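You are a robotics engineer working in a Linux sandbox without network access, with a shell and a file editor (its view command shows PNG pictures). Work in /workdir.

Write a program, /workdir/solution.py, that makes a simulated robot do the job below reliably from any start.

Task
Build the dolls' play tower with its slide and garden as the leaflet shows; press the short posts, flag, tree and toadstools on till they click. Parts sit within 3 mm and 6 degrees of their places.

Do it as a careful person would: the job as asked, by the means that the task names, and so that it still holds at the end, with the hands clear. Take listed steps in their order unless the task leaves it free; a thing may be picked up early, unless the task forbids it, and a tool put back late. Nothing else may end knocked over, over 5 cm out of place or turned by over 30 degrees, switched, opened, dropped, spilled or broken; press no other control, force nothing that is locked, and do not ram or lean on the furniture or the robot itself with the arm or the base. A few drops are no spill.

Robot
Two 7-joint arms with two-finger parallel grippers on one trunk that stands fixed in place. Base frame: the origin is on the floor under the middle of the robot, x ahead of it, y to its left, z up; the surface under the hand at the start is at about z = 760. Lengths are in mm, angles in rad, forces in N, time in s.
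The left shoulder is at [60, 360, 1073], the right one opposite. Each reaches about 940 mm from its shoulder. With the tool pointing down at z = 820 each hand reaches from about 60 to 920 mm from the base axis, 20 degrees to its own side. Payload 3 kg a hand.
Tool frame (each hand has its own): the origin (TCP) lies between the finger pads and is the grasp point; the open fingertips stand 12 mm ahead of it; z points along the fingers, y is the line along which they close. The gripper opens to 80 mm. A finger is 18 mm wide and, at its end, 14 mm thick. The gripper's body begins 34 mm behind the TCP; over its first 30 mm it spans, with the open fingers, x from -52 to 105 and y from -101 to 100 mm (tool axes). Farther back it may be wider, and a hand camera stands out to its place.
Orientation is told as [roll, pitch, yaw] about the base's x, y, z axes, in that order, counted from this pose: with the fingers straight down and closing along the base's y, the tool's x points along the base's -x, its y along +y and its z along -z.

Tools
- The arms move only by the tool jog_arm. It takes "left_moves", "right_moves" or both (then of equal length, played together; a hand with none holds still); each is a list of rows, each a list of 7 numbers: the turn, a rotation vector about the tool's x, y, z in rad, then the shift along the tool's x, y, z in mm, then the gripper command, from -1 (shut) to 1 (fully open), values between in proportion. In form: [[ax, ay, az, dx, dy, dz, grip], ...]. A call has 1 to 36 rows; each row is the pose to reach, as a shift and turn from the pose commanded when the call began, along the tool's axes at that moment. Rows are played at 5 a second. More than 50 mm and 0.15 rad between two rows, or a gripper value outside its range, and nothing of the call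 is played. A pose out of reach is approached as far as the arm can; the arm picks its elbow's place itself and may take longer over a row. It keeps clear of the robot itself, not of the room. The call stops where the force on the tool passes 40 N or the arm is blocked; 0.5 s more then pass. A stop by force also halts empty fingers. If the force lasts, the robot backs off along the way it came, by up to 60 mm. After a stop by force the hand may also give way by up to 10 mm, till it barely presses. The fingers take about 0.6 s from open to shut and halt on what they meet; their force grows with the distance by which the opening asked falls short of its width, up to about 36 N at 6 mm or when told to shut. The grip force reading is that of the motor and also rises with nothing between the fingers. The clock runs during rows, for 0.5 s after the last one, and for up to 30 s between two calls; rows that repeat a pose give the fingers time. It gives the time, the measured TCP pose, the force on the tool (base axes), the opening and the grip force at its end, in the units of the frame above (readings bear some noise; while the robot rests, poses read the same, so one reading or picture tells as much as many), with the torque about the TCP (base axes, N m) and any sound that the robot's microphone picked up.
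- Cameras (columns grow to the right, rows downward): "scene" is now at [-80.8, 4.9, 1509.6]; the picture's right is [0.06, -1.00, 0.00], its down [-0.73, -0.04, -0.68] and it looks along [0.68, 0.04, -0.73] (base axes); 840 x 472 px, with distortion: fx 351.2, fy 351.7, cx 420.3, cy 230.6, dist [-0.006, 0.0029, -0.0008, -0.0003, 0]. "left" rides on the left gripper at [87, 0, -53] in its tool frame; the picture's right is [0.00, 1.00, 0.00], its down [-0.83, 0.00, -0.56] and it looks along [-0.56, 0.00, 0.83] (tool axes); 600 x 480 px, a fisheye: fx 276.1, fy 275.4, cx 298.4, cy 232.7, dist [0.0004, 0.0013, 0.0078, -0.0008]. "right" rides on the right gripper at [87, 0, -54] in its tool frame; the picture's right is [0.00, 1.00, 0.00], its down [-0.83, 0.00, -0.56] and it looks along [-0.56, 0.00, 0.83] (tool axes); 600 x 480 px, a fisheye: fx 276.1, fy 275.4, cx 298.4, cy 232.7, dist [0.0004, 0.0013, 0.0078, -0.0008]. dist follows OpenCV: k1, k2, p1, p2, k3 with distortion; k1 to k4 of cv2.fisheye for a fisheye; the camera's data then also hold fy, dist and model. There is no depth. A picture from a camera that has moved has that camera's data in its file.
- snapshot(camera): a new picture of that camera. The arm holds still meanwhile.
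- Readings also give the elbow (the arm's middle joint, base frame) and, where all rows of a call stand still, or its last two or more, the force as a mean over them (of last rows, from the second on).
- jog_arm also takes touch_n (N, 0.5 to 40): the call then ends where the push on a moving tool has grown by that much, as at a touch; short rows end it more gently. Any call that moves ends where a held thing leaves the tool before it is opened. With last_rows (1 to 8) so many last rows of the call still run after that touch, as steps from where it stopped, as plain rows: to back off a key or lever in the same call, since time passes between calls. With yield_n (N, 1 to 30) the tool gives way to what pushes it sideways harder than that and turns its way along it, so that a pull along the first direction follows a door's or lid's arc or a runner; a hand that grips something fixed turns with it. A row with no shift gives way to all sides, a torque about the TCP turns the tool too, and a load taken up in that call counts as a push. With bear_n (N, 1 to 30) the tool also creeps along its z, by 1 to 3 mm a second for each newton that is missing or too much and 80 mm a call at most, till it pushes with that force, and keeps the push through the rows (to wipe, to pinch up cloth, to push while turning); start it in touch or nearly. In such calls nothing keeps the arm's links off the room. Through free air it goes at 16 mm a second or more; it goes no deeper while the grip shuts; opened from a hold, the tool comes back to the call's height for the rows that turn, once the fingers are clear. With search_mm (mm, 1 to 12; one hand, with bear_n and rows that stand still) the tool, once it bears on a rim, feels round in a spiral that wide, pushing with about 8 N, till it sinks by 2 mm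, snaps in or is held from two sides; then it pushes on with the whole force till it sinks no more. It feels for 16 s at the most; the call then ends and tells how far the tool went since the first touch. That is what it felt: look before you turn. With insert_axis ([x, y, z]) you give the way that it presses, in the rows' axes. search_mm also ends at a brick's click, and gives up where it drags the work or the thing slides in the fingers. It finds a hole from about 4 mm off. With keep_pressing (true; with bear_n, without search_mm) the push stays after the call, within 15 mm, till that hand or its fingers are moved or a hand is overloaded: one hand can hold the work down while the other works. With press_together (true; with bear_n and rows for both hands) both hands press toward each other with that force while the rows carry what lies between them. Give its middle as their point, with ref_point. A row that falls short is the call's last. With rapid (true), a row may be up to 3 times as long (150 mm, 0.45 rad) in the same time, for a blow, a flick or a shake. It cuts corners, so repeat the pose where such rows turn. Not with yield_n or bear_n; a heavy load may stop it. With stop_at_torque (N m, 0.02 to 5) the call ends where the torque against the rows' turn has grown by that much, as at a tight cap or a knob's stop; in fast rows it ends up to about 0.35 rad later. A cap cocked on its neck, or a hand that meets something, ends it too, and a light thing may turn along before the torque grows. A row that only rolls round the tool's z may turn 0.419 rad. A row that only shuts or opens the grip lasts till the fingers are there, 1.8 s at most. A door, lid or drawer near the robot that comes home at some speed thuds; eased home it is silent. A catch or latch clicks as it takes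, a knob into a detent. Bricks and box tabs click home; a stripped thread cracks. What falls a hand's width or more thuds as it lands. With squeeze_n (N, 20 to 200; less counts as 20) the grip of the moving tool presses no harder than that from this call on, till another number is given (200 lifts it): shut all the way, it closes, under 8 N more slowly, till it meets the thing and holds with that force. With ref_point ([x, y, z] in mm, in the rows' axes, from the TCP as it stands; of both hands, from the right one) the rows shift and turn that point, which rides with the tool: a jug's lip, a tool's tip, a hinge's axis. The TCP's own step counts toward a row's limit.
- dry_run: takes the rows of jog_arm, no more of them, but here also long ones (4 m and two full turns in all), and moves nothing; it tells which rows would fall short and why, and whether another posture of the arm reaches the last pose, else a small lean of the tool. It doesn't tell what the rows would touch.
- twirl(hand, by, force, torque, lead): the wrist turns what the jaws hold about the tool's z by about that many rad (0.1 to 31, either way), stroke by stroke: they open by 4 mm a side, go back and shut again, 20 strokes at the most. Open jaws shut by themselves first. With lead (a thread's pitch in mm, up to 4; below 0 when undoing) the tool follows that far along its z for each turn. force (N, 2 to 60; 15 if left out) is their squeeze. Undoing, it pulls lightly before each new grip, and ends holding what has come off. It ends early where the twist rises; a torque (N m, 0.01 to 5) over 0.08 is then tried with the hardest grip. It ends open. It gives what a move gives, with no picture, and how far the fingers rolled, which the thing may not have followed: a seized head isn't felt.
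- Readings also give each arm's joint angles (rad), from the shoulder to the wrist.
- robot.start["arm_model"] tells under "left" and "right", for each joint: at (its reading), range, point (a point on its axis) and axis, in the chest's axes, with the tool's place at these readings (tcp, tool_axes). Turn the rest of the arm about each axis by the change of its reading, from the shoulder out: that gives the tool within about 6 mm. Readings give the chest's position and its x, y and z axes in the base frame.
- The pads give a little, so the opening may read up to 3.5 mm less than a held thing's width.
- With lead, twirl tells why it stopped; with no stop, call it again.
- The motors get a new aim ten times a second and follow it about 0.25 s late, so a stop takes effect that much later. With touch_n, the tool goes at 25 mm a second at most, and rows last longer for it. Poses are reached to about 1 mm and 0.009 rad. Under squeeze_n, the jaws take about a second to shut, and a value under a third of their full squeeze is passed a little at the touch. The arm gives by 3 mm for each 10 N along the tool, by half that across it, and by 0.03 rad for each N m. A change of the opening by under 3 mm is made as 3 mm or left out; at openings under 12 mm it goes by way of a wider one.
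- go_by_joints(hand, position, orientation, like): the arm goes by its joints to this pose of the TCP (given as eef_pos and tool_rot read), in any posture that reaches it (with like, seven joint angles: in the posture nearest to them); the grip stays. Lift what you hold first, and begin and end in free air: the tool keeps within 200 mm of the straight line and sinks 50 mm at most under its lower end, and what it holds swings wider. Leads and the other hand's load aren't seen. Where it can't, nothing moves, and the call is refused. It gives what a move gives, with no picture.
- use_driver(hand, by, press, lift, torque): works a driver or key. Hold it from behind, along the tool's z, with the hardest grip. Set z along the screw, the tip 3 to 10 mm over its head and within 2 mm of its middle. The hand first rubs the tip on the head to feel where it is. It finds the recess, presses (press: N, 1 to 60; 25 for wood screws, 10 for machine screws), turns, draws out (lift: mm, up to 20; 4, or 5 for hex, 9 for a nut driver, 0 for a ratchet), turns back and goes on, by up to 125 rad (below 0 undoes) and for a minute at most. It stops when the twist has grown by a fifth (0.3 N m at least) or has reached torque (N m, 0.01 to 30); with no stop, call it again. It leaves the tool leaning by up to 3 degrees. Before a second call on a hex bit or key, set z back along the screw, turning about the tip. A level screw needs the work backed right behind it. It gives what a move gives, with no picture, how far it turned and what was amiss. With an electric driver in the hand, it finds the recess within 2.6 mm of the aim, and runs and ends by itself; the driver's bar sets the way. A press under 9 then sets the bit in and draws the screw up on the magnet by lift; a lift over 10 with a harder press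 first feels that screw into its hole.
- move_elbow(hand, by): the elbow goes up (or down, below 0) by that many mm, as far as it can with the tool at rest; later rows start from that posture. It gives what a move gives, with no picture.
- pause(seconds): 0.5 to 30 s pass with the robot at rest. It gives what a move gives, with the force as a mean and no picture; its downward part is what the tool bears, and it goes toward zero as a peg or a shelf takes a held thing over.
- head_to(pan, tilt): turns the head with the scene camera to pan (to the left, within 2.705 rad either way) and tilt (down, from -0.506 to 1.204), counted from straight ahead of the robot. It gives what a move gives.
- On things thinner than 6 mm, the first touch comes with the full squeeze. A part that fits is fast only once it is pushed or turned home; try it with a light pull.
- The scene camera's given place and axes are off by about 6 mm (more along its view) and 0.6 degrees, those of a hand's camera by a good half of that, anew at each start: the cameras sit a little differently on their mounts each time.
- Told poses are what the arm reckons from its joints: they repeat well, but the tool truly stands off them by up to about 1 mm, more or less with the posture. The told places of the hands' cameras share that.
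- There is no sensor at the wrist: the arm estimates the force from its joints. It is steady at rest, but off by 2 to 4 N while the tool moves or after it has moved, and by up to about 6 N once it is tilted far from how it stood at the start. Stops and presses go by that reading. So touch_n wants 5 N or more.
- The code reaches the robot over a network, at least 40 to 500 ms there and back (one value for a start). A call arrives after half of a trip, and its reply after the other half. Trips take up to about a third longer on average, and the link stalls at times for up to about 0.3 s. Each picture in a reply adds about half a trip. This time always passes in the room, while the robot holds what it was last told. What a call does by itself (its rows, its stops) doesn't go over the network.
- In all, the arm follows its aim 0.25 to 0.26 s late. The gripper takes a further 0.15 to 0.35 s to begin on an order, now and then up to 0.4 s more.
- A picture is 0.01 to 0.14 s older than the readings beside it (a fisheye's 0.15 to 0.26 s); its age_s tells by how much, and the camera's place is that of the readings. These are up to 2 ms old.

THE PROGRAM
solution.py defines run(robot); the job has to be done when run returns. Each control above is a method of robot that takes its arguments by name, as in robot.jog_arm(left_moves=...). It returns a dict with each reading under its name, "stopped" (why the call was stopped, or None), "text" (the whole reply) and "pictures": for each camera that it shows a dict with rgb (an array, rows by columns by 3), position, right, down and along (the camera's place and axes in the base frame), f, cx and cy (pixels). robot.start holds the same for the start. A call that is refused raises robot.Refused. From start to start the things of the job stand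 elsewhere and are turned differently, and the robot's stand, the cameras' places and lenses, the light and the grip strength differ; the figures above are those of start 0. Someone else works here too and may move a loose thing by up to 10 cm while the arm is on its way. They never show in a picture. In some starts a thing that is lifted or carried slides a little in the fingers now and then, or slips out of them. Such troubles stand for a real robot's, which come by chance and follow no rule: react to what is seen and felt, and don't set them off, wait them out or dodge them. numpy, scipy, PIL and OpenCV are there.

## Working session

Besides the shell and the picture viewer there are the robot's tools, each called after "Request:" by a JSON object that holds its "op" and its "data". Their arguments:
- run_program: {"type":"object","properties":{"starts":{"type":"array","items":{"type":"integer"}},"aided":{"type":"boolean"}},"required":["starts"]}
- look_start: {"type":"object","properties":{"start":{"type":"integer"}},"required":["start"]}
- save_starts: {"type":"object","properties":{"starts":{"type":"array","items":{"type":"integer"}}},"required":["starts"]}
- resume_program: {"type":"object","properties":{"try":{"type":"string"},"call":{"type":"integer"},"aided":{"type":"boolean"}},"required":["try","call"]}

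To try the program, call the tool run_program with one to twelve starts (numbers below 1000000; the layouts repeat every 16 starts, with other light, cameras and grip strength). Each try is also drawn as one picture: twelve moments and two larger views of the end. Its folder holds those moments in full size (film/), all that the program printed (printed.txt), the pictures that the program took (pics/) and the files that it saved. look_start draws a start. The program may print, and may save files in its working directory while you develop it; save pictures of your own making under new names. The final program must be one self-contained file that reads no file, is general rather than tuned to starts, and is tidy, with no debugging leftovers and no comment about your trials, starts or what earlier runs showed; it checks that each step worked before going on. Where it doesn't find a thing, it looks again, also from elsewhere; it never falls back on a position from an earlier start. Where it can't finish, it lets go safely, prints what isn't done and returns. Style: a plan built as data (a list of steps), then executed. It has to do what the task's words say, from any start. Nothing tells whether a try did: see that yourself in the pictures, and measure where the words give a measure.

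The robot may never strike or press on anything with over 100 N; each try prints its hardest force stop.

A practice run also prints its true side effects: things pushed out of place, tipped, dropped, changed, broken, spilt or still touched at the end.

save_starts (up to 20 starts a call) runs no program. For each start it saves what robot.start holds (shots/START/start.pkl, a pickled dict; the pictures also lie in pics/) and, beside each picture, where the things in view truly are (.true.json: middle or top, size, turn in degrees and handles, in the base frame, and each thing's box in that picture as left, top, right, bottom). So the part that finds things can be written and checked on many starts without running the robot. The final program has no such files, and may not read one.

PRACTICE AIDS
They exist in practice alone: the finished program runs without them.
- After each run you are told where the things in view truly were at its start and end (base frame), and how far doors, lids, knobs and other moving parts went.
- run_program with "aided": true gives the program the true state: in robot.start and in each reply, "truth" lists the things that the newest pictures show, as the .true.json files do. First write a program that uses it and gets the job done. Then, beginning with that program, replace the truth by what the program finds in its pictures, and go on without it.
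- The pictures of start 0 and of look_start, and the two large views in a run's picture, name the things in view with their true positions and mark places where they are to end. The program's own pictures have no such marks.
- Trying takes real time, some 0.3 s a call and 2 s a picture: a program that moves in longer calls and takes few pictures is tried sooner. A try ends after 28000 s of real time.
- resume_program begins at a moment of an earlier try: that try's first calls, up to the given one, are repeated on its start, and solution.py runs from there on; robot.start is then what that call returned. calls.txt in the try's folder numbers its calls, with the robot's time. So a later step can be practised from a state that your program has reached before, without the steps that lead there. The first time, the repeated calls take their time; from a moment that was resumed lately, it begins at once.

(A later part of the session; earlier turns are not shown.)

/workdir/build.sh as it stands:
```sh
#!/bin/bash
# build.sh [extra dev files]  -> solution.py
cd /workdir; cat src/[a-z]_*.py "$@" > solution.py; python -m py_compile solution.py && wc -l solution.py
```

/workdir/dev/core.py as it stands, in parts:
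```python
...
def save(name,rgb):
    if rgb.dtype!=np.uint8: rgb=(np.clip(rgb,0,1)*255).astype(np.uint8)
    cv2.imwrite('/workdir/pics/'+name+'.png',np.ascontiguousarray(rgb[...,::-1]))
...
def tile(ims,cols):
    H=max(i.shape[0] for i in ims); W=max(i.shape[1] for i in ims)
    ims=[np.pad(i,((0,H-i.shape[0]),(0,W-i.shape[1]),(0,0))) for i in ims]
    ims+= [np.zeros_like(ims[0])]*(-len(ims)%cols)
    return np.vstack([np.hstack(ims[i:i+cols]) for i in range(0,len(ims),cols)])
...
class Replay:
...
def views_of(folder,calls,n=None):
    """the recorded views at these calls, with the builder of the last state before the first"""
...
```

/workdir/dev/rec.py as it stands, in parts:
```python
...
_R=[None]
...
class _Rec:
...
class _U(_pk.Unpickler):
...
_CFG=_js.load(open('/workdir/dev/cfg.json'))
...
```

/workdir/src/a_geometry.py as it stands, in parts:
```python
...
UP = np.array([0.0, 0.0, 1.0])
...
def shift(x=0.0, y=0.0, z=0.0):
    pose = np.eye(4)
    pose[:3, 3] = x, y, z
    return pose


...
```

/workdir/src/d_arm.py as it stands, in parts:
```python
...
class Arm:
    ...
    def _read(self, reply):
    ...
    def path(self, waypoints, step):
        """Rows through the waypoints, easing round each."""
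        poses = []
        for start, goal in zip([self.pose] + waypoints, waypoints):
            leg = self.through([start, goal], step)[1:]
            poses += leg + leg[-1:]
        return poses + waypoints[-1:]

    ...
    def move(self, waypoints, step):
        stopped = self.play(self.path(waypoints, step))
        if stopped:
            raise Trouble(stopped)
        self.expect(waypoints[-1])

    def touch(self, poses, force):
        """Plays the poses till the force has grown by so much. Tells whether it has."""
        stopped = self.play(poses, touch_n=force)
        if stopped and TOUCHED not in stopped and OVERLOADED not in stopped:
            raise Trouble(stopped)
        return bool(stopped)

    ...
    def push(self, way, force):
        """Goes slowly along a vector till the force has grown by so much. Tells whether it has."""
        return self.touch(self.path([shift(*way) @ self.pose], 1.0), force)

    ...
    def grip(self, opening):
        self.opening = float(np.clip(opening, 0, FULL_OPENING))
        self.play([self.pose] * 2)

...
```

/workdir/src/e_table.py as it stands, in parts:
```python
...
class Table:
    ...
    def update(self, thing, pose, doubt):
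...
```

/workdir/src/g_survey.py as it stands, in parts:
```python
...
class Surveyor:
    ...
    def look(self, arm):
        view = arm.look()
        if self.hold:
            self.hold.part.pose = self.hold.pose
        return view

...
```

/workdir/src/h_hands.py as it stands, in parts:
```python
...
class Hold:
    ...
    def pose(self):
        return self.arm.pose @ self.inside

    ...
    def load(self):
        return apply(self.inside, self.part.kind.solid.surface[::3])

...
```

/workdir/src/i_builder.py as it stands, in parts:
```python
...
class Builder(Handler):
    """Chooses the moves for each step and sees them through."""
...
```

Request:
{"op": "run_program", "data": {"starts": [104,65,69,71,83,91,93,106]}}

```text
start 104: the program ran to its end; ended at 1327 s after 593 calls; force stops 0; side effects: none; picture: runs/036_start104/film.png
truly, at the start (base frame, mm): tower lawn plate middle [697.0, 87.0, 770.0], turned 177.0 degrees; toy sandpit middle [767.0, -191.0, 773.0], turned -94.0 degrees; tall post middle [598.0, 397.0, 808.0], turned -90.0 degrees; tall post middle [598.0, 353.0, 808.0], turned -90.0 degrees; tall post middle [598.0, 309.0, 808.0], turned -90.0 degrees; tall post middle [598.0, 265.0, 808.0], turned -90.0 degrees; tower deck middle [686.0, 362.0, 776.0], turned -90.0 degrees; slide chute middle [859.0, -153.0, 804.0], turned -94.0 degrees; toy ladder middle [773.0, -101.0, 804.0], turned 86.0 degrees; toy railing middle [686.0, 268.0, 787.0], turned 0.0 degrees; toy railing middle [824.0, 268.0, 787.0], turned 0.0 degrees; tower roof middle [824.0, 360.0, 794.0], turned -90.0 degrees; short post middle [553.0, 397.0, 804.0], turned -90.0 degrees; short post middle [553.0, 353.0, 804.0], turned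 -90.0 degrees; short post middle [553.0, 309.0, 804.0], turned -90.0 degrees; short post middle [553.0, 265.0, 804.0], turned -90.0 degrees
truly, at the end (base frame, mm): tower lawn plate middle [692.0, 87.0, 770.0], turned 177.0 degrees; toy sandpit middle [729.0, 64.0, 777.0], turned -3.0 degrees; tall post middle [687.0, 26.0, 878.0], turned -168.0 degrees; tall post middle [691.0, 106.0, 878.0], turned -153.0 degrees; tall post middle [771.0, 102.0, 878.0], turned -45.0 degrees; tall post middle [767.0, 22.0, 878.0], turned -123.0 degrees; tower deck middle [729.0, 63.0, 829.0], turned 87.0 degrees; slide chute middle [628.0, 68.0, 808.0], turned 177.0 degrees; toy ladder middle [792.0, 60.0, 808.0], turned -3.0 degrees; toy railing middle [727.0, 20.0, 847.0], turned 177.0 degrees; toy railing middle [731.0, 106.0, 847.0], turned -3.0 degrees; tower roof middle [729.0, 64.0, 944.0], turned 177.0 degrees; short post middle [691.0, 106.0, 809.0], turned -78.0 degrees; short post middle [687.0, 26.0, 809.0], turned -109.0 degrees; short post middle [767.0, 22.0, 809.0], turned -123.0 degrees; toy flag middle [722.0, 64.0, 985.0], turned 176.0 degrees
The play tower is built.
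calls 593 real s 2027 cpu s 100

start 65: the program ran to its end; ended at 1655 s after 693 calls; force stops 0; side effects: none; picture: runs/036_start65/film.png
truly, at the start (base frame, mm): tower lawn plate middle [692.0, -23.0, 770.0], turned -167.0 degrees; toy sandpit middle [757.0, -304.0, 773.0], turned -88.0 degrees; tall post middle [597.0, 305.0, 808.0], turned -91.0 degrees; tall post middle [597.0, 261.0, 808.0], turned -91.0 degrees; tall post middle [596.0, 217.0, 808.0], turned -91.0 degrees; tall post middle [596.0, 173.0, 808.0], turned -91.0 degrees; tower deck middle [685.0, 268.0, 776.0], turned -91.0 degrees; slide chute middle [846.0, -256.0, 804.0], turned -88.0 degrees; toy ladder middle [754.0, -214.0, 804.0], turned 92.0 degrees; toy railing middle [684.0, 174.0, 787.0], turned -1.0 degrees; toy railing middle [822.0, 172.0, 787.0], turned -1.0 degrees; tower roof middle [823.0, 264.0, 794.0], turned -91.0 degrees; short post middle [552.0, 306.0, 804.0], turned -91.0 degrees; short post middle [552.0, 262.0, 804.0], turned -91.0 degrees; short post middle [551.0, 218.0, 804.0], turned -91.0 degrees; short post middle [551.0, 174.0, 804.0], turned -91.0 degrees
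truly, at the end (base frame, mm): tower lawn plate middle [688.0, -23.0, 770.0], turned -166.0 degrees; toy sandpit middle [730.0, -36.0, 777.0], turned 14.0 degrees; tall post middle [701.0, -83.0, 878.0], turned -166.0 degrees; tall post middle [682.0, -6.0, 878.0], turned 177.0 degrees; tall post middle [760.0, 13.0, 878.0], turned -60.0 degrees; tall post middle [778.0, -65.0, 878.0], turned -75.0 degrees; tower deck middle [730.0, -35.0, 829.0], turned 104.0 degrees; slide chute middle [631.0, -59.0, 808.0], turned -166.0 degrees; toy ladder middle [791.0, -21.0, 808.0], turned 14.0 degrees; toy railing middle [720.0, 7.0, 847.0], turned -166.0 degrees; toy railing middle [739.0, -77.0, 847.0], turned 13.0 degrees; tower roof middle [730.0, -36.0, 944.0], turned -166.0 degrees; short post middle [682.0, -6.0, 809.0], turned -2.0 degrees; short post middle [701.0, -83.0, 809.0], turned -107.0 degrees; short post middle [779.0, -65.0, 809.0], turned -91.0 degrees; short post middle [760.0, 13.0, 809.0], turned -153.0 degrees
ladder: the plate is not where it was
railing 2: the railing does not show clearly
The play tower is built.
calls 693 real s 2343 cpu s 127

start 69: the program ran to its end; ended at 1189 s after 554 calls; force stops 0; side effects: none; picture: runs/036_start69/film.png
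truly, at the start (base frame, mm): tower lawn plate middle [630.0, -26.0, 770.0], turned 2.0 degrees; toy sandpit middle [819.0, -310.0, 773.0], turned -84.0 degrees; tall post middle [651.0, 247.0, 808.0], turned -89.0 degrees; tall post middle [652.0, 203.0, 808.0], turned -89.0 degrees; tall post middle [653.0, 159.0, 808.0], turned -89.0 degrees; tall post middle [653.0, 115.0, 808.0], turned -89.0 degrees; tower deck middle [740.0, 213.0, 776.0], turned -89.0 degrees; slide chute middle [903.0, -256.0, 804.0], turned -84.0 degrees; toy ladder middle [809.0, -220.0, 804.0], turned 96.0 degrees; toy railing middle [741.0, 119.0, 787.0], turned 1.0 degrees; toy railing middle [879.0, 121.0, 787.0], turned 1.0 degrees; tower roof middle [878.0, 213.0, 794.0], turned -89.0 degrees; short post middle [606.0, 246.0, 804.0], turned -89.0 degrees; short post middle [607.0, 202.0, 804.0], turned -89.0 degrees; short post middle [608.0, 158.0, 804.0], turned -89.0 degrees; short post middle [608.0, 114.0, 804.0], turned -89.0 degrees
truly, at the end (base frame, mm): tower lawn plate middle [629.0, -28.0, 770.0], turned 2.0 degrees; toy sandpit middle [589.0, -7.0, 777.0], turned -178.0 degrees; tall post middle [628.0, 34.0, 878.0], turned -176.0 degrees; tall post middle [548.0, 31.0, 878.0], turned -72.0 degrees; tall post middle [551.0, -49.0, 878.0], turned -87.0 degrees; tall post middle [631.0, -46.0, 878.0], turned 2.0 degrees; tower deck middle [590.0, -8.0, 829.0], turned 2.0 degrees; slide chute middle [691.0, -2.0, 808.0], turned 3.0 degrees; toy ladder middle [527.0, -10.0, 808.0], turned -178.0 degrees; toy railing middle [592.0, -51.0, 847.0], turned -178.0 degrees; toy railing middle [589.0, 35.0, 847.0], turned -177.0 degrees; tower roof middle [590.0, -8.0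, 944.0], turned -88.0 degrees; short post middle [631.0, -46.0, 809.0], turned -12.0 degrees; short post middle [548.0, 31.0, 809.0], turned -71.0 degrees; short post middle [551.0, -49.0, 809.0], turned -72.0 degrees; toy flag middle [597.0, -6.0, 985.0], turned 12.0 degrees
The play tower is built.
calls 554 real s 1733 cpu s 93

start 71: the program ran to its end; ended at 1353 s after 613 calls; force stops 0; side effects: none; picture: runs/036_start71/film.png
truly, at the start (base frame, mm): tower lawn plate middle [614.0, -60.0, 770.0], turned -175.0 degrees; toy sandpit middle [765.0, -348.0, 773.0], turned -87.0 degrees; tall post middle [600.0, 254.0, 808.0], turned -90.0 degrees; tall post middle [600.0, 210.0, 808.0], turned -90.0 degrees; tall post middle [600.0, 166.0, 808.0], turned -90.0 degrees; tall post middle [600.0, 122.0, 808.0], turned -90.0 degrees; tower deck middle [688.0, 218.0, 776.0], turned -90.0 degrees; slide chute middle [852.0, -298.0, 804.0], turned -87.0 degrees; toy ladder middle [760.0, -257.0, 804.0], turned 93.0 degrees; toy railing middle [688.0, 124.0, 787.0], turned 0.0 degrees; toy railing middle [826.0, 124.0, 787.0], turned 0.0 degrees; tower roof middle [826.0, 216.0, 794.0], turned -90.0 degrees; short post middle [555.0, 254.0, 804.0], turned -90.0 degrees; short post middle [555.0, 210.0, 804.0], turned -90.0 degrees; short post middle [555.0, 166.0, 804.0], turned -90.0 degrees; short post middle [555.0, 122.0, 804.0], turned -90.0 degrees
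truly, at the end (base frame, mm): tower lawn plate middle [605.0, -62.0, 770.0], turned -174.0 degrees; toy sandpit middle [645.0, -80.0, 777.0], turned 96.0 degrees; tall post middle [610.0, -123.0, 878.0], turned 170.0 degrees; tall post middle [601.0, -44.0, 878.0], turned -84.0 degrees; tall post middle [689.0, -115.0, 878.0], turned -113.0 degrees; tall post middle [680.0, -35.0, 878.0], turned -157.0 degrees; tower deck middle [645.0, -80.0, 829.0], turned 96.0 degrees; slide chute middle [544.0, -91.0, 808.0], turned -174.0 degrees; toy ladder middle [708.0, -73.0, 808.0], turned 6.0 degrees; toy railing middle [640.0, -38.0, 847.0], turned -173.0 degrees; toy railing middle [650.0, -123.0, 847.0], turned 7.0 degrees; tower roof middle [644.0, -79.0, 944.0], turned -84.0 degrees; short post middle [610.0, -124.0, 809.0], turned -141.0 degrees; short post middle [601.0, -44.0, 809.0], turned -69.0 degrees; short post middle [689.0, -115.0, 809.0], turned -112.0 degrees; short post middle [680.0, -35.0, 809.0], turned -143.0 degrees
short post 1: not where it was: railing
The play tower is built.
calls 613 real s 1995 cpu s 110

start 83: the program ran to its end; ended at 1188 s after 571 calls; force stops 0; side effects: none; picture: runs/036_start83/film.png
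truly, at the start (base frame, mm): tower lawn plate middle [706.0, -9.0, 770.0], turned -24.0 degrees; toy sandpit middle [766.0, -304.0, 773.0], turned -88.0 degrees; tall post middle [621.0, 300.0, 808.0], turned -90.0 degrees; tall post middle [621.0, 256.0, 808.0], turned -90.0 degrees; tall post middle [621.0, 212.0, 808.0], turned -90.0 degrees; tall post middle [621.0, 168.0, 808.0], turned -90.0 degrees; tower deck middle [709.0, 264.0, 776.0], turned -90.0 degrees; slide chute middle [854.0, -255.0, 804.0], turned -88.0 degrees; toy ladder middle [762.0, -213.0, 804.0], turned 92.0 degrees; toy railing middle [709.0, 170.0, 787.0], turned 0.0 degrees; toy railing middle [847.0, 170.0, 787.0], turned 0.0 degrees; tower roof middle [847.0, 262.0, 794.0], turned -90.0 degrees; short post middle [576.0, 300.0, 804.0], turned -90.0 degrees; short post middle [576.0, 256.0, 804.0], turned -90.0 degrees; short post middle [576.0, 212.0, 804.0], turned -90.0 degrees; short post middle [576.0, 168.0, 804.0], turned -90.0 degrees
truly, at the end (base frame, mm): tower lawn plate middle [706.0, -13.0, 770.0], turned -23.0 degrees; toy sandpit middle [680.0, 22.0, 777.0], turned 157.0 degrees; tall post middle [732.0, 43.0, 878.0], turned -177.0 degrees; tall post middle [700.0, -30.0, 878.0], turned 172.0 degrees; tall post middle [659.0, 75.0, 878.0], turned -52.0 degrees; tall post middle [627.0, 2.0, 878.0], turned -81.0 degrees; tower deck middle [680.0, 22.0, 829.0], turned 67.0 degrees; slide chute middle [772.0, -19.0, 808.0], turned -24.0 degrees; toy ladder middle [622.0, 47.0, 808.0], turned 157.0 degrees; toy railing middle [662.0, -17.0, 847.0], turned -23.0 degrees; toy railing middle [697.0, 61.0, 847.0], turned -23.0 degrees; tower roof middle [679.0,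 22.0, 944.0], turned -113.0 degrees; short post middle [700.0, -30.0, 809.0], turned -144.0 degrees; short post middle [659.0, 75.0, 809.0], turned -84.0 degrees; short post middle [627.0, 2.0, 809.0], turned -84.0 degrees; toy flag middle [686.0, 20.0, 985.0], turned -23.0 degrees
The play tower is built.
calls 571 real s 1780 cpu s 95

start 91: the program ran to its end; ended at 1335 s after 584 calls; force stops 0; side effects: none; picture: runs/036_start91/film.png
truly, at the start (base frame, mm): tower lawn plate middle [525.0, -73.0, 770.0], turned -8.0 degrees; toy sandpit middle [711.0, -347.0, 773.0], turned -93.0 degrees; tall post middle [550.0, 254.0, 808.0], turned -90.0 degrees; tall post middle [550.0, 210.0, 808.0], turned -90.0 degrees; tall post middle [550.0, 166.0, 808.0], turned -90.0 degrees; tall post middle [550.0, 122.0, 808.0], turned -90.0 degrees; tower deck middle [638.0, 218.0, 776.0], turned -90.0 degrees; slide chute middle [803.0, -307.0, 804.0], turned -93.0 degrees; toy ladder middle [715.0, -257.0, 804.0], turned 87.0 degrees; toy railing middle [638.0, 124.0, 787.0], turned 0.0 degrees; toy railing middle [776.0, 124.0, 787.0], turned 0.0 degrees; tower roof middle [776.0, 216.0, 794.0], turned -90.0 degrees; short post middle [505.0, 254.0, 804.0], turned -90.0 degrees; short post middle [505.0, 210.0, 804.0], turned -90.0 degrees; short post middle [505.0, 166.0, 804.0], turned -90.0 degrees; short post middle [505.0, 122.0, 804.0], turned -90.0 degrees
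truly, at the end (base frame, mm): tower lawn plate middle [524.0, -79.0, 770.0], turned -7.0 degrees; toy sandpit middle [490.0, -52.0, 777.0], turned 173.0 degrees; tall post middle [534.0, -17.0, 878.0], turned 173.0 degrees; tall post middle [454.0, -8.0, 878.0], turned -68.0 degrees; tall post middle [445.0, -87.0, 878.0], turned -98.0 degrees; tall post middle [524.0, -97.0, 878.0], turned -113.0 degrees; tower deck middle [490.0, -52.0, 829.0], turned 83.0 degrees; slide chute middle [590.0, -65.0, 808.0], turned -7.0 degrees; toy ladder middle [427.0, -45.0, 808.0], turned 173.0 degrees; toy railing middle [485.0, -95.0, 847.0], turned 173.0 degrees; toy railing middle [495.0, -10.0, 847.0], turned -7.0 degrees; tower roof middle [489.0, -53.0, 944.0], turned -97.0 degrees; short post middle [524.0, -97.0, 809.0], turned 157.0 degrees; short post middle [454.0, -8.0, 809.0], turned -82.0 degrees; short post middle [445.0, -87.0, 809.0], turned -68.0 degrees; toy flag middle [496.0, -53.0, 985.0], turned -6.0 degrees
The play tower is built.
calls 584 real s 2018 cpu s 96

start 93: the program ran to its end; ended at 1203 s after 537 calls; force stops 1, the hardest at 40 N; side effects: tower tall4 is still touched; picture: runs/036_start93/film.png
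truly, at the start (base frame, mm): tower lawn plate middle [635.0, -103.0, 770.0], turned 162.0 degrees; toy sandpit middle [714.0, -401.0, 773.0], turned -88.0 degrees; tall post middle [550.0, 204.0, 808.0], turned -90.0 degrees; tall post middle [550.0, 160.0, 808.0], turned -90.0 degrees; tall post middle [550.0, 116.0, 808.0], turned -90.0 degrees; tall post middle [550.0, 72.0, 808.0], turned -90.0 degrees; tower deck middle [638.0, 168.0, 776.0], turned -90.0 degrees; slide chute middle [802.0, -353.0, 804.0], turned -88.0 degrees; toy ladder middle [711.0, -311.0, 804.0], turned 92.0 degrees; toy railing middle [638.0, 74.0, 787.0], turned 0.0 degrees; toy railing middle [776.0, 74.0, 787.0], turned 0.0 degrees; tower roof middle [776.0, 166.0, 794.0], turned -90.0 degrees; short post middle [505.0, 204.0, 804.0], turned -90.0 degrees; short post middle [505.0, 160.0, 804.0], turned -90.0 degrees; short post middle [505.0, 116.0, 804.0], turned -90.0 degrees; short post middle [505.0, 72.0, 804.0], turned -90.0 degrees
truly, at the end (base frame, mm): tower lawn plate middle [629.0, -97.0, 770.0], turned 161.0 degrees; toy sandpit middle [658.0, -129.0, 777.0], turned 162.0 degrees; tall post middle [550.0, 203.0, 808.0], turned -90.0 degrees; tall post middle [683.0, -180.0, 878.0], turned -138.0 degrees; tall post middle [709.0, -105.0, 878.0], turned -124.0 degrees; tall post middle [377.0, -520.0, 1075.0], turned -144.0 degrees; tower deck middle [658.0, -130.0, 829.0], turned 71.0 degrees; slide chute middle [562.0, -99.0, 808.0], turned 162.0 degrees; toy ladder middle [718.0, -151.0, 808.0], turned -19.0 degrees; toy railing middle [672.0, -90.0, 847.0], turned 161.0 degrees; toy railing middle [645.0, -171.0, 847.0], turned -19.0 degrees; tower roof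 middle [775.0, 166.0, 794.0], turned -90.0 degrees; short post middle [633.0, -79.0, 809.0], turned -124.0 degrees; short post middle [607.0, -155.0, 809.0], turned -79.0 degrees; short post middle [683.0, -180.0, 809.0], turned -138.0 degrees; short post middle [709.0, -105.0, 809.0], turned -124.0 degrees
tall post 3: the tall post clings to a finger
tall post 3: the tall post clings to a finger
tall post 3: the tall post clings to a finger
tall post 3: the tall post clings to a finger
tall post 3: the tall post clings to a finger
tall post 3: the tall post clings to a finger
tall post 3: the tall post clings to a finger
tall post 3: the tall post clings to a finger
tall post 3: the tall post clings to a finger
tall post 3: the tall post clings to a finger
tall post 3: the tall post clings to a finger
tall post 3: the tall post clings to a finger
tall post 3: the tall post clings to a finger
tall post 3: the tall post clings to a finger
tall post 3: the tall post clings to a finger
tall post 3: the tall post clings to a finger
Stopped: tall post 3 did not work
Not done: tall post 3, tall post 4, roof, trunk, flag, toadstool 1, toadstool 2, crown
calls 537 real s 1919 cpu s 83

start 106: the program ran to its end; ended at 1308 s after 573 calls; force stops 0; side effects: none; picture: runs/036_start106/film.png
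truly, at the start (base frame, mm): tower lawn plate middle [599.0, 48.0, 770.0], turned -91.0 degrees; toy sandpit middle [713.0, -256.0, 773.0], turned -93.0 degrees; tall post middle [550.0, 354.0, 808.0], turned -90.0 degrees; tall post middle [550.0, 310.0, 808.0], turned -90.0 degrees; tall post middle [550.0, 266.0, 808.0], turned -90.0 degrees; tall post middle [550.0, 222.0, 808.0], turned -90.0 degrees; tower deck middle [638.0, 318.0, 776.0], turned -90.0 degrees; slide chute middle [805.0, -216.0, 804.0], turned -93.0 degrees; toy ladder middle [717.0, -166.0, 804.0], turned 87.0 degrees; toy railing middle [638.0, 224.0, 787.0], turned 0.0 degrees; toy railing middle [776.0, 224.0, 787.0], turned 0.0 degrees; tower roof middle [776.0, 316.0, 794.0], turned -90.0 degrees; short post middle [505.0, 354.0, 804.0], turned -90.0 degrees; short post middle [505.0, 310.0, 804.0], turned -90.0 degrees; short post middle [505.0, 266.0, 804.0], turned -90.0 degrees; short post middle [505.0, 222.0, 804.0], turned -90.0 degrees
truly, at the end (base frame, mm): tower lawn plate middle [594.0, 44.0, 770.0], turned -89.0 degrees; toy sandpit middle [615.0, 83.0, 777.0], turned 91.0 degrees; tall post middle [656.0, 43.0, 878.0], turned -167.0 degrees; tall post middle [576.0, 42.0, 878.0], turned -74.0 degrees; tall post middle [655.0, 123.0, 878.0], turned -74.0 degrees; tall post middle [575.0, 122.0, 878.0], turned -74.0 degrees; tower deck middle [615.0, 82.0, 829.0], turned 91.0 degrees; slide chute middle [617.0, -19.0, 808.0], turned -89.0 degrees; toy ladder middle [614.0, 145.0, 808.0], turned 91.0 degrees; toy railing middle [658.0, 82.0, 847.0], turned 91.0 degrees; toy railing middle [572.0, 81.0, 847.0], turned -89.0 degrees; tower roof middle [615.0, 83.0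, 944.0], turned -89.0 degrees; short post middle [656.0, 43.0, 809.0], turned -134.0 degrees; short post middle [576.0, 42.0, 809.0], turned -149.0 degrees; short post middle [655.0, 123.0, 809.0], turned -148.0 degrees; short post middle [575.0, 122.0, 809.0], turned -88.0 degrees
The play tower is built.
calls 573 real s 1953 cpu s 100
```

```bash
cd /workdir; for d in runs/036_*; do echo $d $(grep -c "heard.*snap" $d/trace.txt) $(grep -c thud $d/trace.txt); done; awk '/state tall post 3/{f=1} f' runs/036_start93/trace.txt | cut -c1-220 | head -120
```

```text
runs/036_start104 9 0
runs/036_start106 9 0
runs/036_start65 9 0
runs/036_start69 9 0
runs/036_start71 9 0
runs/036_start83 9 0
runs/036_start91 9 0
runs/036_start93 4 0
[364] state tall post 3
[364] == tall post tall post 3 right 0 0 (0, 0, 62) 0.0
[368] part [-0.17 -0.12  0.08 -0.    0.    0.02] 0.8 0.97 351
[373] hold [-1.8  0.1 -2. ] [0.  0.3 0. ] 0.83 0.92 223 
[373] plate [-0.01  0.02 -0.04] [-0.01  0.03 -0.03] 0.92 602
[373] host [-0.25 -0.19  0.01] [-0.01  0.02  0.37] 0.87 85
[373] off [-1.56  0.36 60.23] 0.3
[375] hold [-1.8  0.  -2. ] [-0.   0.3  0.1] 0.81 0.93 217 
[375] plate [-0.18 -0.19 -0.14] [-0.04  0.05  0.03] 0.91 1185
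[375] host [-0.07 -0.09 -0.01] [-0.02  0.06  0.55] 0.9 165
[375] off [ 0.1  -0.43 27.66] 0.4
[377] hold [-1.7  0.2 -1.2] [0.2 0.6 0. ] 0.60 0.89 155 
[377] plate [-0.17 -0.06  0.15] [-0.01  0.06 -0.05] 0.9 1157
[377] host [0.01 0.15 0.  ] [-0.03  0.04  0.43] 0.87 166
[377] off [-0.7   0.39 19.53] 0.6
[378] lined [-0.09 -0.26 17.77] 0.2
[379] sunk [ 0.11 -0.16 13.27] [ 0.7 -0.3  0.7]
[382] sunk [-1.13 -1.13  1.76] [ 0.5 -0.5  2.2]
[386] released 0.02 0.43 3 0.80 0.96 250
[387] TROUBLE the tall post clings to a finger
[389] => tall post 3 0.0
[391] hold [-1.7 -0.1 -1.8] [-0.6  0.3  0. ] 0.82 0.94 219 
[391] plate [-0.   0.  -0.1] [-0.02  0.03  0.01] 0.95 610
[391] host [-0.26 -0.22  0.01] [-0.    0.03  0.17] 0.89 85
[391] off [ 2.3  -1.29 62.64] 1.1
[393] hold [-1.7 -0.3 -1.7] [-0.4  0.6  0.1] 0.80 0.86 208 
[393] plate [-0.08 -0.04  0.02] [-0.02  0.04  0.06] 0.93 1197
[393] host [-0.29 -0.15 -0.02] [-0.01  0.06  0.32] 0.89 162
[393] off [ 0.06 -0.22 28.65] 0.4
[395] hold [-1.6 -0.1 -1.7] [-0.3  0.3  0. ] 0.60 0.92 150 
[395] plate [-0.15 -0.26  0.25] [ 0.01  0.05 -0.18] 0.92 1182
[395] host [-0.14  0.17 -0.01] [0.01 0.04 0.44] 0.84 161
[395] off [ 0.22  0.6  18.09] 0.6
[398] lined [-0.1  -0.01 18.36] 0.1
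[399] sunk [-0.26 -0.04  0.86] [ 1.1 -0.9  2.3]
[403] released 0.05 0.47 7 0.81 0.96 256
[404] TROUBLE the tall post clings to a finger
[406] => tall post 3 0.0
[408] hold [-1.6 -0.1 -1.8] [-0.9  0.3  0. ] 0.78 0.94 204 
[408] plate [-0.01 -0.03  0.  ] [-0.01  0.02 -0.  ] 0.93 593
[408] host [-0.15 -0.14  0.02] [0.01 0.03 0.36] 0.86 80
[408] off [ 1.68 -2.22 62.81] 0.9
[410] hold [-1.7 -0.4 -1.7] [-0.5  0.5  0.1] 0.79 0.89 206 
[410] plate [ 0.04 -0.14  0.15] [-0.01  0.05  0.  ] 0.92 1175
[410] host [0.04 0.01 0.01] [0.01 0.06 0.55] 0.86 155
[410] off [ 0.21 -0.5  28.68] 0.2
[412] hold [-1.6 -0.8 -1.4] [-0.1  0.4  0.1] 0.67 0.92 167 
[412] plate [-0.15 -0.    0.27] [ 0.    0.05 -0.11] 0.9 1157
[412] host [ 0.01  0.21 -0.01] [-0.02  0.06  0.47] 0.87 164
[412] off [-0.43  0.67 17.94] 0.6
[413] lined [-0.27 -0.12 19.17] 0.4
[414] sunk [-0.04 -0.08  1.07] [0.4 0.7 1.4]
[418] released 0.10 0.43 18 0.81 0.97 257
[419] TROUBLE the tall post clings to a finger
[421] => None 10.1
[423] hold [-1.7 -0.2 -1.7] [-1.   0.5  0. ] 0.92 0.93 235 
[423] off [ 0.95  0.59 47.82] 1.0
[425] hold [-1.7 -0.3 -1.6] [-0.7  0.6  0.1] 0.90 0.91 230 
[425] off [ 0.18 -0.2  13.46] 0.3
[427] hold [-1.7 -0.3 -1.7] [-0.9  0.6  0.1] 0.90 0.91 231 
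[427] off [-0.59 -0.52  4.8 ] 0.4
[428] sunk [-0.82 -0.71  1.19] [ 0.9 -1.6  0.8]
[431] released 0.01 0.35 2 0.82 0.94 263
[432] TROUBLE the tall post clings to a finger
[434] => None None
[439] released 0.01 0.34 2 0.79 0.94 254
[440] TROUBLE the tall post clings to a finger
[442] => None None
[447] released 0.32 0.55 74 0.82 0.99 265
[448] TROUBLE the tall post clings to a finger
[450] => None None
[455] released 0.02 0.39 4 0.83 0.94 265
[456] TROUBLE the tall post clings to a finger
[458] => None None
[463] released 0.01 0.34 2 0.82 0.99 262
[464] TROUBLE the tall post clings to a finger
[466] => None None
[471] released 0.29 0.54 65 0.82 0.95 265
[472] TROUBLE the tall post clings to a finger
[474] => None None
[479] released 0.33 0.54 77 0.81 0.99 259
[480] TROUBLE the tall post clings to a finger
[482] => None None
[487] released 0.01 0.34 2 0.82 0.99 261
[488] TROUBLE the tall post clings to a finger
[490] => None None
[495] released 0.31 0.53 70 0.83 0.99 264
[496] TROUBLE the tall post clings to a finger
[498] => None None
[503] released 0.01 0.35 2 0.80 0.94 256
[504] TROUBLE the tall post clings to a finger
[506] => None None
[511] released 0.32 0.54 74 0.82 0.94 264
[512] TROUBLE the tall post clings to a finger
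[514] => None None
[519] released 0.00 0.34 0 0.81 0.94 259
[520] TROUBLE the tall post clings to a finger
[522] => None None
[527] released 0.31 0.55 69 0.80 0.94 256
[528] TROUBLE the tall post clings to a finger
[535] released 0.29 0.54 66 0.83 0.97 264
```

View /workdir/runs/036_start93/film.png

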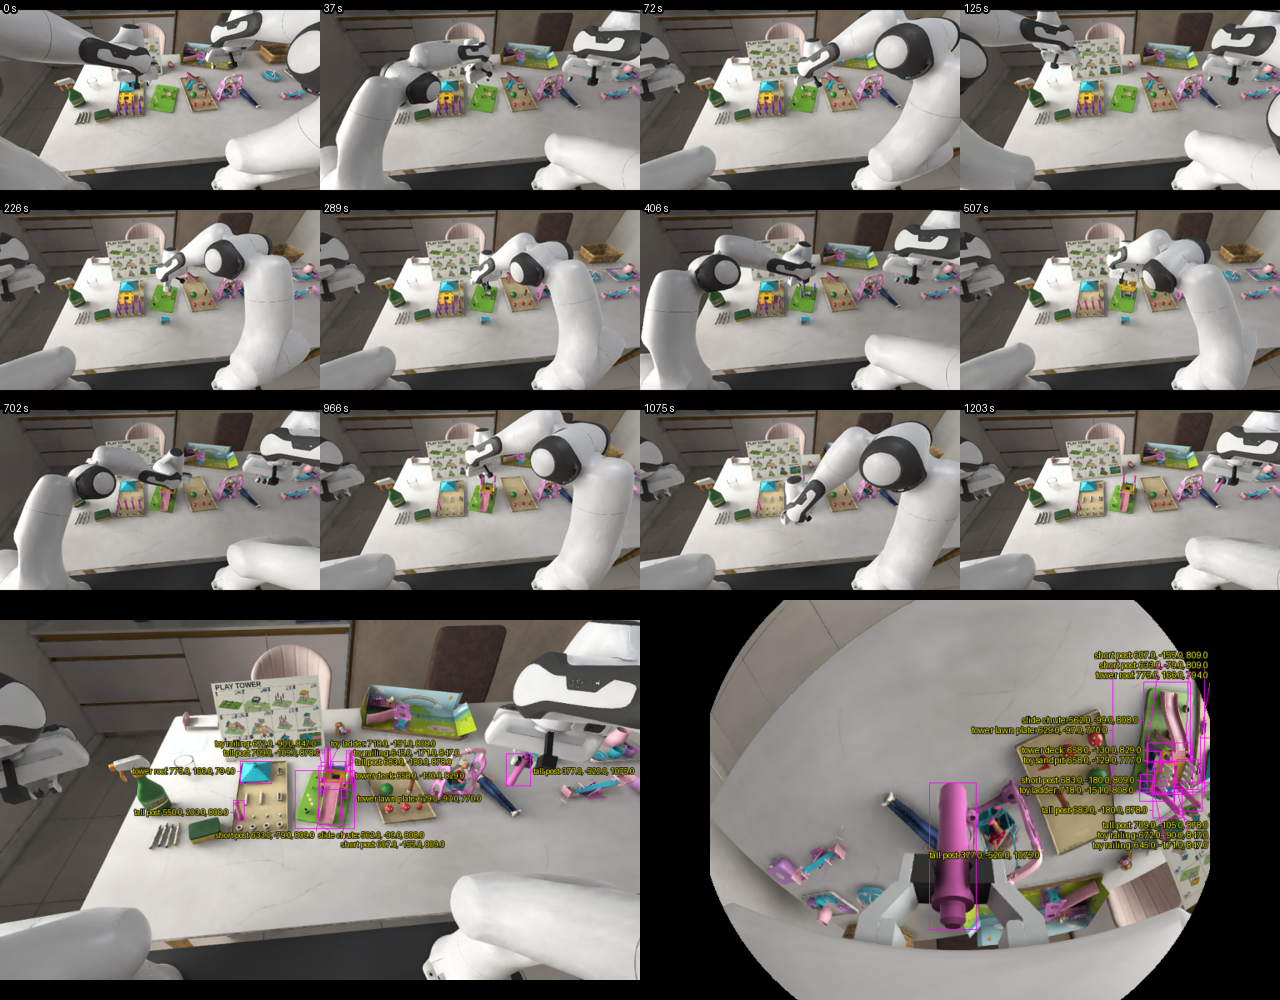

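```bash
cd /workdir/dev; cat > t108.py <<'E'
from core import *
_t=trace; trace=lambda *a:None
f='036_start93'
R=Replay(f)
for c in list(range(366,405))+list(range(428,442)):
    nm,k,rep=R.log[c-1]; a='right' if 'right_moves' in k else 'left'
    if nm!='snapshot': print(c,nm,a,rep.get(a+'_eef_pos'),rep.get(a+'_ft_force'),rep.get(a+'_width'),rep.get(a+'_grip_force'),round(k.get(a+'_moves',[[0]*7])[-1][6]*40+40,1),{x:y for x,y in k.items() if 'moves' not in x},(rep.get('stopped') or '')[:70],rep.get('heard'))
for c,(nm,k,rep) in enumerate(R.log,1):
    if isinstance(rep,dict) and 'limit' in str(rep.get('stopped')): print(c,rep['text'][:600])
b,vs=views_of(f,[368,373,377,386,403,431,439,447])
ims=[]
for v in vs:
    im=(np.clip(v.rgb,0,1)*255).astype(np.uint8)[::-1,::-1][40:300,170:430]; ims.append(cv2.resize(im,None,fx=1.7,fy=1.7,interpolation=cv2.INTER_CUBIC))
save('v',tile(ims,4))
E
python t108.py
```

```text
367 jog_arm right [550.1, 72.3, 873.5] [2.6, -0.8, 1.4] 25.8 0.0 26.0 {'touch_n': 9.0}  None
369 jog_arm right [551.3, 72.5, 828.8] [-0.8, 0.2, 3.8] 25.8 0.1 26.0 {'touch_n': 9.0}  None
370 jog_arm right [551.1, 72.8, 829.8] [-0.1, -0.5, 5.5] 14.7 37.4 0.0 {}  None
371 jog_arm right [550.8, 72.6, 843.2] [0.3, -0.1, 0.0] 14.7 37.0 0.0 {'touch_n': 9.0}  None
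372 jog_arm right [636.8, -83.7, 962.0] [0.0, 0.9, 0.2] 15.0 36.5 0.0 {}  None
374 jog_arm right [638.1, -84.4, 929.2] [-0.7, 0.2, 0.7] 14.7 36.8 0.0 {'touch_n': 9.0}  None
376 jog_arm right [637.4, -84.5, 920.9] [0.0, -0.3, 0.5] 14.7 36.5 0.0 {'touch_n': 9.0}  None
378 jog_arm right [638.1, -84.2, 918.9] [0.7, 0.0, 0.5] 14.7 37.2 0.0 {}  None
379 jog_arm right [638.3, -84.1, 914.4] [0.7, -0.3, 0.7] 14.7 36.9 0.0 {'touch_n': 6} stopped in row 9 (right hand): the force on the tool changed by as muc None
380 jog_arm right [636.9, -85.1, 905.3] [1.1, 0.2, 2.3] 14.7 37.0 0.0 {'touch_n': np.float64(11.3)}  None
381 jog_arm right [636.9, -85.1, 905.3] [0.9, 0.0, 2.4] 14.7 36.3 0.0 {}  None
382 jog_arm right [636.7, -85.1, 902.9] [0.5, -0.5, 2.2] 14.7 36.7 0.0 {'touch_n': 6} stopped in row 8 (right hand): the force on the tool changed by as muc None
383 jog_arm right [636.3, -85.4, 902.9] [0.6, 0.0, 2.5] 14.7 37.2 0.0 {'touch_n': np.float64(6.8)} stopped in row 5 (right hand): the force on the tool changed by as muc None
384 jog_arm right [637.1, -85.6, 902.8] [1.6, -1.8, 1.5] 25.5 0.0 26.0 {}  None
385 jog_arm right [636.2, -85.5, 947.8] [1.2, 0.1, -0.4] 25.8 0.0 26.0 {'touch_n': 9.0}  None
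387 jog_arm right [636.1, -85.5, 947.6] [1.3, 0.2, -0.4] 14.7 37.5 0.0 {}  None
388 jog_arm right [636.1, -85.5, 947.6] [1.2, 0.3, -0.4] 14.7 37.7 0.0 {}  None
389 jog_arm right [636.0, -85.5, 961.5] [1.4, -0.2, 0.7] 14.7 37.1 0.0 {'touch_n': 9.0}  None
390 jog_arm right [638.1, -83.6, 964.3] [-0.3, -0.7, 1.3] 14.7 36.9 0.0 {}  None
392 jog_arm right [636.7, -83.7, 930.1] [-0.2, -2.2, 0.5] 14.7 36.5 0.0 {'touch_n': 9.0}  None
394 jog_arm right [636.0, -83.9, 919.8] [1.5, -0.2, 1.4] 14.4 36.9 0.0 {'touch_n': 9.0}  None
396 jog_arm right [636.4, -83.7, 919.9] [1.1, -0.7, 2.1] 14.4 37.6 0.0 {}  None
397 jog_arm right [636.5, -83.0, 920.2] [-0.4, 0.0, 1.7] 14.4 37.7 0.0 {}  None
398 jog_arm right [636.6, -83.4, 920.0] [0.4, -0.2, 2.2] 14.4 36.7 0.0 {}  None
399 jog_arm right [636.5, -83.4, 902.5] [1.1, -0.9, 2.3] 14.4 38.1 0.0 {'touch_n': 6} stopped in row 22 (right hand): the force on the tool changed by as mu None
400 jog_arm right [636.6, -83.3, 902.5] [1.1, -0.7, 2.3] 14.4 37.1 0.0 {'touch_n': np.float64(6.7)} stopped in row 5 (right hand): the force on the tool changed by as muc None
401 jog_arm right [636.8, -83.7, 902.5] [1.5, -2.1, 1.9] 26.4 0.0 26.0 {}  None
402 jog_arm right [636.4, -83.8, 947.4] [1.1, -1.0, -0.8] 26.4 0.0 26.0 {'touch_n': 9.0}  None
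404 jog_arm right [636.4, -83.8, 947.3] [1.0, -1.0, -0.7] 14.4 37.1 0.0 {}  None
428 jog_arm right [418.2, -27.1, 829.0] [0.9, -1.6, 0.8] 14.4 37.0 0.0 {'touch_n': 6} stopped in row 6 (right hand): the force on the tool changed by as muc None
429 jog_arm right [418.2, -27.1, 828.9] [0.9, -1.6, 0.8] 26.4 0.0 26.0 {}  None
430 jog_arm right [418.3, -27.4, 873.8] [0.2, -0.8, -0.6] 26.4 0.1 26.0 {'touch_n': 9.0}  None
432 jog_arm right [418.3, -27.4, 873.8] [0.1, -0.8, -0.6] 14.4 36.9 0.0 {}  None
433 jog_arm right [418.3, -27.4, 873.8] [0.2, -0.8, -0.6] 14.4 36.7 0.0 {}  None
434 jog_arm right [418.5, -27.5, 887.5] [0.7, -0.9, -1.0] 14.4 37.3 0.0 {'touch_n': 9.0}  None
435 jog_arm right [418.6, -26.7, 883.4] [0.4, -1.4, 0.4] 14.4 37.3 0.0 {}  None
436 jog_arm right [419.2, -26.7, 829.0] [-2.0, -2.9, 7.0] 14.4 37.7 0.0 {'touch_n': 6} stopped in row 20 (right hand): the force on the tool changed by as mu None
437 jog_arm right [419.2, -26.7, 828.9] [0.0, -1.2, 0.9] 26.4 0.0 26.0 {}  None
438 jog_arm right [418.5, -27.1, 873.9] [1.9, -1.0, 0.1] 26.4 0.1 26.0 {'touch_n': 9.0}  None
440 jog_arm right [418.5, -27.1, 873.8] [1.9, -1.0, 0.1] 14.4 36.9 0.0 {}  None
441 jog_arm right [418.4, -27.1, 873.8] [1.9, -1.0, 0.2] 14.4 36.9 0.0 {}  None
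492 clock: 1107.8
left_eef_pos: [379.4, 521.2, 1099.1]
left_tool_rot: [0.0, 0.005, 0.459]
left_ft_force: [1.4, -0.3, 0.4]
left_wrist_torque: [0.03, 0.06, -0.06]
left_width: 17.1
left_grip_force: 0.2
left_joint angles: [-0.094, -0.651, -0.326, 2.578, -0.209, 1.203, 0.18]
left_elbow: [-71.2, 374.0, 1372.1]
right_eef_pos: [419.4, -26.1, 829.0]
right_tool_rot: [0.002, 0.002, 0.789]
right_ft_force: [-0.7, -1.5, 1.3]
right_wrist_torque: [0.18, -0.01, 0.02]
right_width: 14.4
right_grip_force: 37.1
right_joint angles: [0.604, 0.293, 0.133, 2.426, -0.089, 0.428, 0.023]
right_elbow: [192.9, -255.1, 1352.0]
```

View /workdir/pics/v.png

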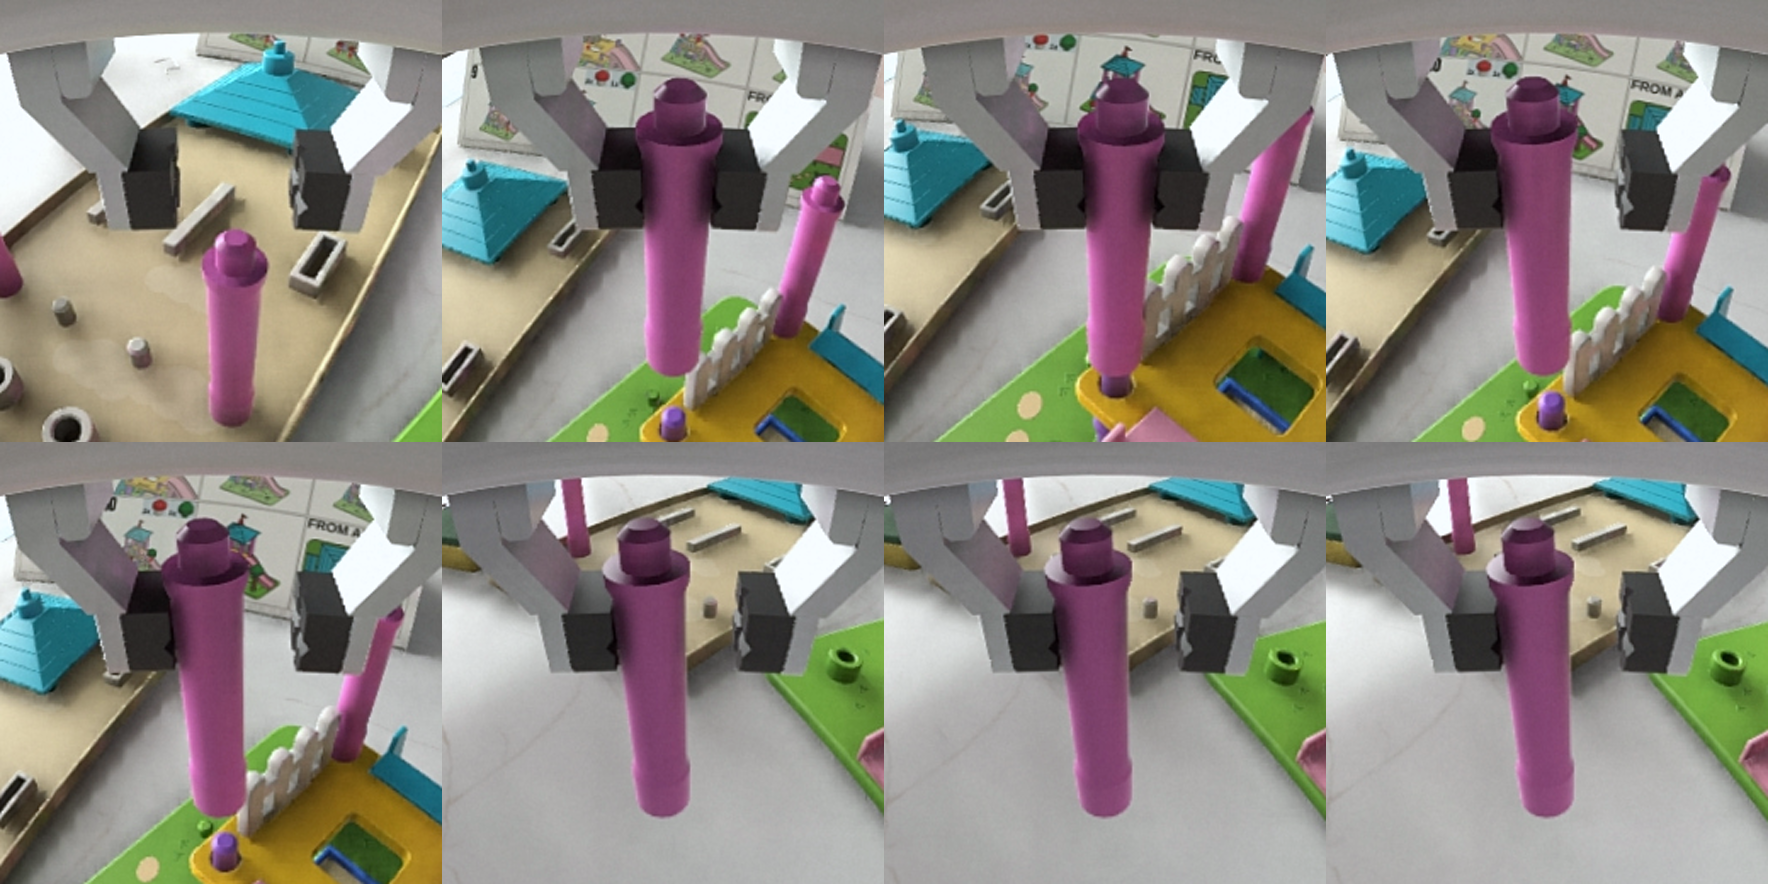

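```bash
cd /workdir; grep -l "clings" runs/*/trace.txt runs/*/printed.txt | sort -u; for f in $(grep -l "clings" runs/*/trace.txt); do case $f in *036_start93*|*035_*) continue;; esac; echo == $f; grep -B4 -A22 "clings" $f | grep -v "plate\|host\| off " | cut -c1-170 | head -40; done; grep -n "492\|49[0-9]" runs/036_start93/calls.txt | head -5; cd dev; python - <<'E'
from core import *
R=Replay('036_start93')
for c,(nm,k,rep) in enumerate(R.log,1):
    if isinstance(rep,dict) and 'limit' in str(rep.get('stopped')): print(c,rep['stopped'],k.keys())
for c in range(488,494):
    nm,k,rep=R.log[c-1]; a='right'
    print(c,nm,rep.get(a+'_eef_pos'),rep.get(a+'_ft_force'),rep.get(a+'_width'),len(k.get('right_moves',[])))
E
```

```text
runs/020_start20/printed.txt
runs/020_start20/trace.txt
runs/035_start88/printed.txt
runs/035_start88/trace.txt
runs/036_start93/printed.txt
runs/036_start93/trace.txt
== runs/020_start20/trace.txt
[507] lined [-0.35  0.23 18.38] 0.2
[508] sunk [-0.35  0.13 11.98] [0.9 1.2 0.7]
[511] sunk [-0.95  0.43 -0.02] [1.2 0.9 2. ]
[515] released 0.10 0.48 16 0.86 0.98 241
[516] TROUBLE the tall post clings to a finger
[518] => tall post 3 0.0
[520] hold [-0.6  0.7 -0.7] [ 0.4  0.1 -0. ] 0.57 0.78 179 [ 0.2  0.5 -4.8] [ 0.9  0.1 -0. ] 0.89 1.00 266 SLID
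[522] hold [ 0.1 -0.1 -0.1] [0.2 0.1 0. ] 0.95 1.00 264 
[524] hold [ 0.1 -0.1 -0. ] [0.  0.1 0. ] 0.93 1.00 239 
[524] lined [-0.18  0.05 18.08] 0.4
[525] sunk [-0.49 -0.03 -0.32] [0.8 1.9 1.4]
[529] released 0.87 1.00 165 0.16 0.47 53
[531] state tall post 4
[531] == tall post tall post 4 left 8 8 (0, 0, 62) 0.2
[535] part [ 0.1   0.15 -0.11  0.    0.    0.01] 0.85 1.0 414
[539] DROP tall post 4 [613.85 204.7  936.63]
197:197 496.4 s jog_arm
198:198 497.6 s jog_arm
199:199 497.8 s snapshot
490:490 1101.0 s jog_arm
491:491 1103.1 s jog_arm
492 stopped in row 20 (right hand): the force on the tool passed its limit at 40 N (the readings are from after the stop); the commanded pose is now the measured one dict_keys(['right_moves', 'touch_n'])
488 jog_arm [419.0, -26.4, 873.6] [-0.5, -1.0, -0.4] 14.4 2
489 jog_arm [419.0, -26.4, 873.6] [-0.5, -0.9, -0.3] 14.4 2
490 jog_arm [418.8, -26.6, 888.5] [0.1, -0.8, -0.3] 14.4 4
491 jog_arm [418.9, -26.3, 882.1] [0.0, -0.9, 1.5] 14.4 5
492 jog_arm [419.4, -26.1, 829.0] [-0.7, -1.5, 1.3] 14.4 24
493 jog_arm [419.2, -26.1, 828.9] [-0.7, -1.5, 1.3] 26.4 2
```

```bash
cd /workdir; cat > dev/exp.py <<'E'
def run(robot):
    r=_R[0]=_Rec(robot); r.base=_CFG['call']
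    b=Builder.__new__(Builder); b.__dict__.update(_U(open(_CFG['state'],'rb')).load())
    for a in b.arms: a.robot=r; a._read(robot.start)
    arm=b.arms[1]; home=arm.pose; arm.opening=0.0; ims=[]
    def say(t): print(t,(arm.pose-home)[:3,3],arm.force,arm.width,np.array(arm.reply['right_wrist_torque']),(arm.reply['stopped'] or '')[:0])
    def shot():
        v=arm.look(); im=(np.clip(v.rgb,0,1)*255).astype(np.uint8)[::-1,::-1][40:340,170:430]; ims.append(im); return v
    def stuck():
        arm.move([shift(z=45)@home],20); shot(); w=arm.opening; arm.grip(0); s=arm.width>5; print('   STUCK' if s else '   FREE'); return s
    def back():
        arm.move([shift(z=20)@home],10); arm.push(-UP*26,6); say('back')
    def down(f,mm=7): arm.push(-UP*mm,f); say(f'down {f}')
    def go(p,f=9): arm.touch(arm.path([p],1.5),f); say('go')
    try:
        for name in _CFG['exp']:
            print('==',name); exec(name); shot()
            if not stuck(): break
            back()
    except Exception as e: print(_tb.format_exc())
    cv2.imwrite('exp.png',np.hstack(ims)[...,::-1])
E
cat > dev/cfg.json <<'E'
{"state":"/workdir/runs/036_start93/state_364.pkl","call":383,"exp":["arm.grip(26);say('open')","arm.grip(26);down(10)","arm.grip(26);down(20,9)","arm.grip(40);say('open')","arm.grip(26);go(arm.pose@shift(x=8))","arm.grip(26);go(arm.pose@shift(x=-8))"]}
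E
./build.sh dev/rec.py dev/exp.py
```

```text
2681 solution.py
```

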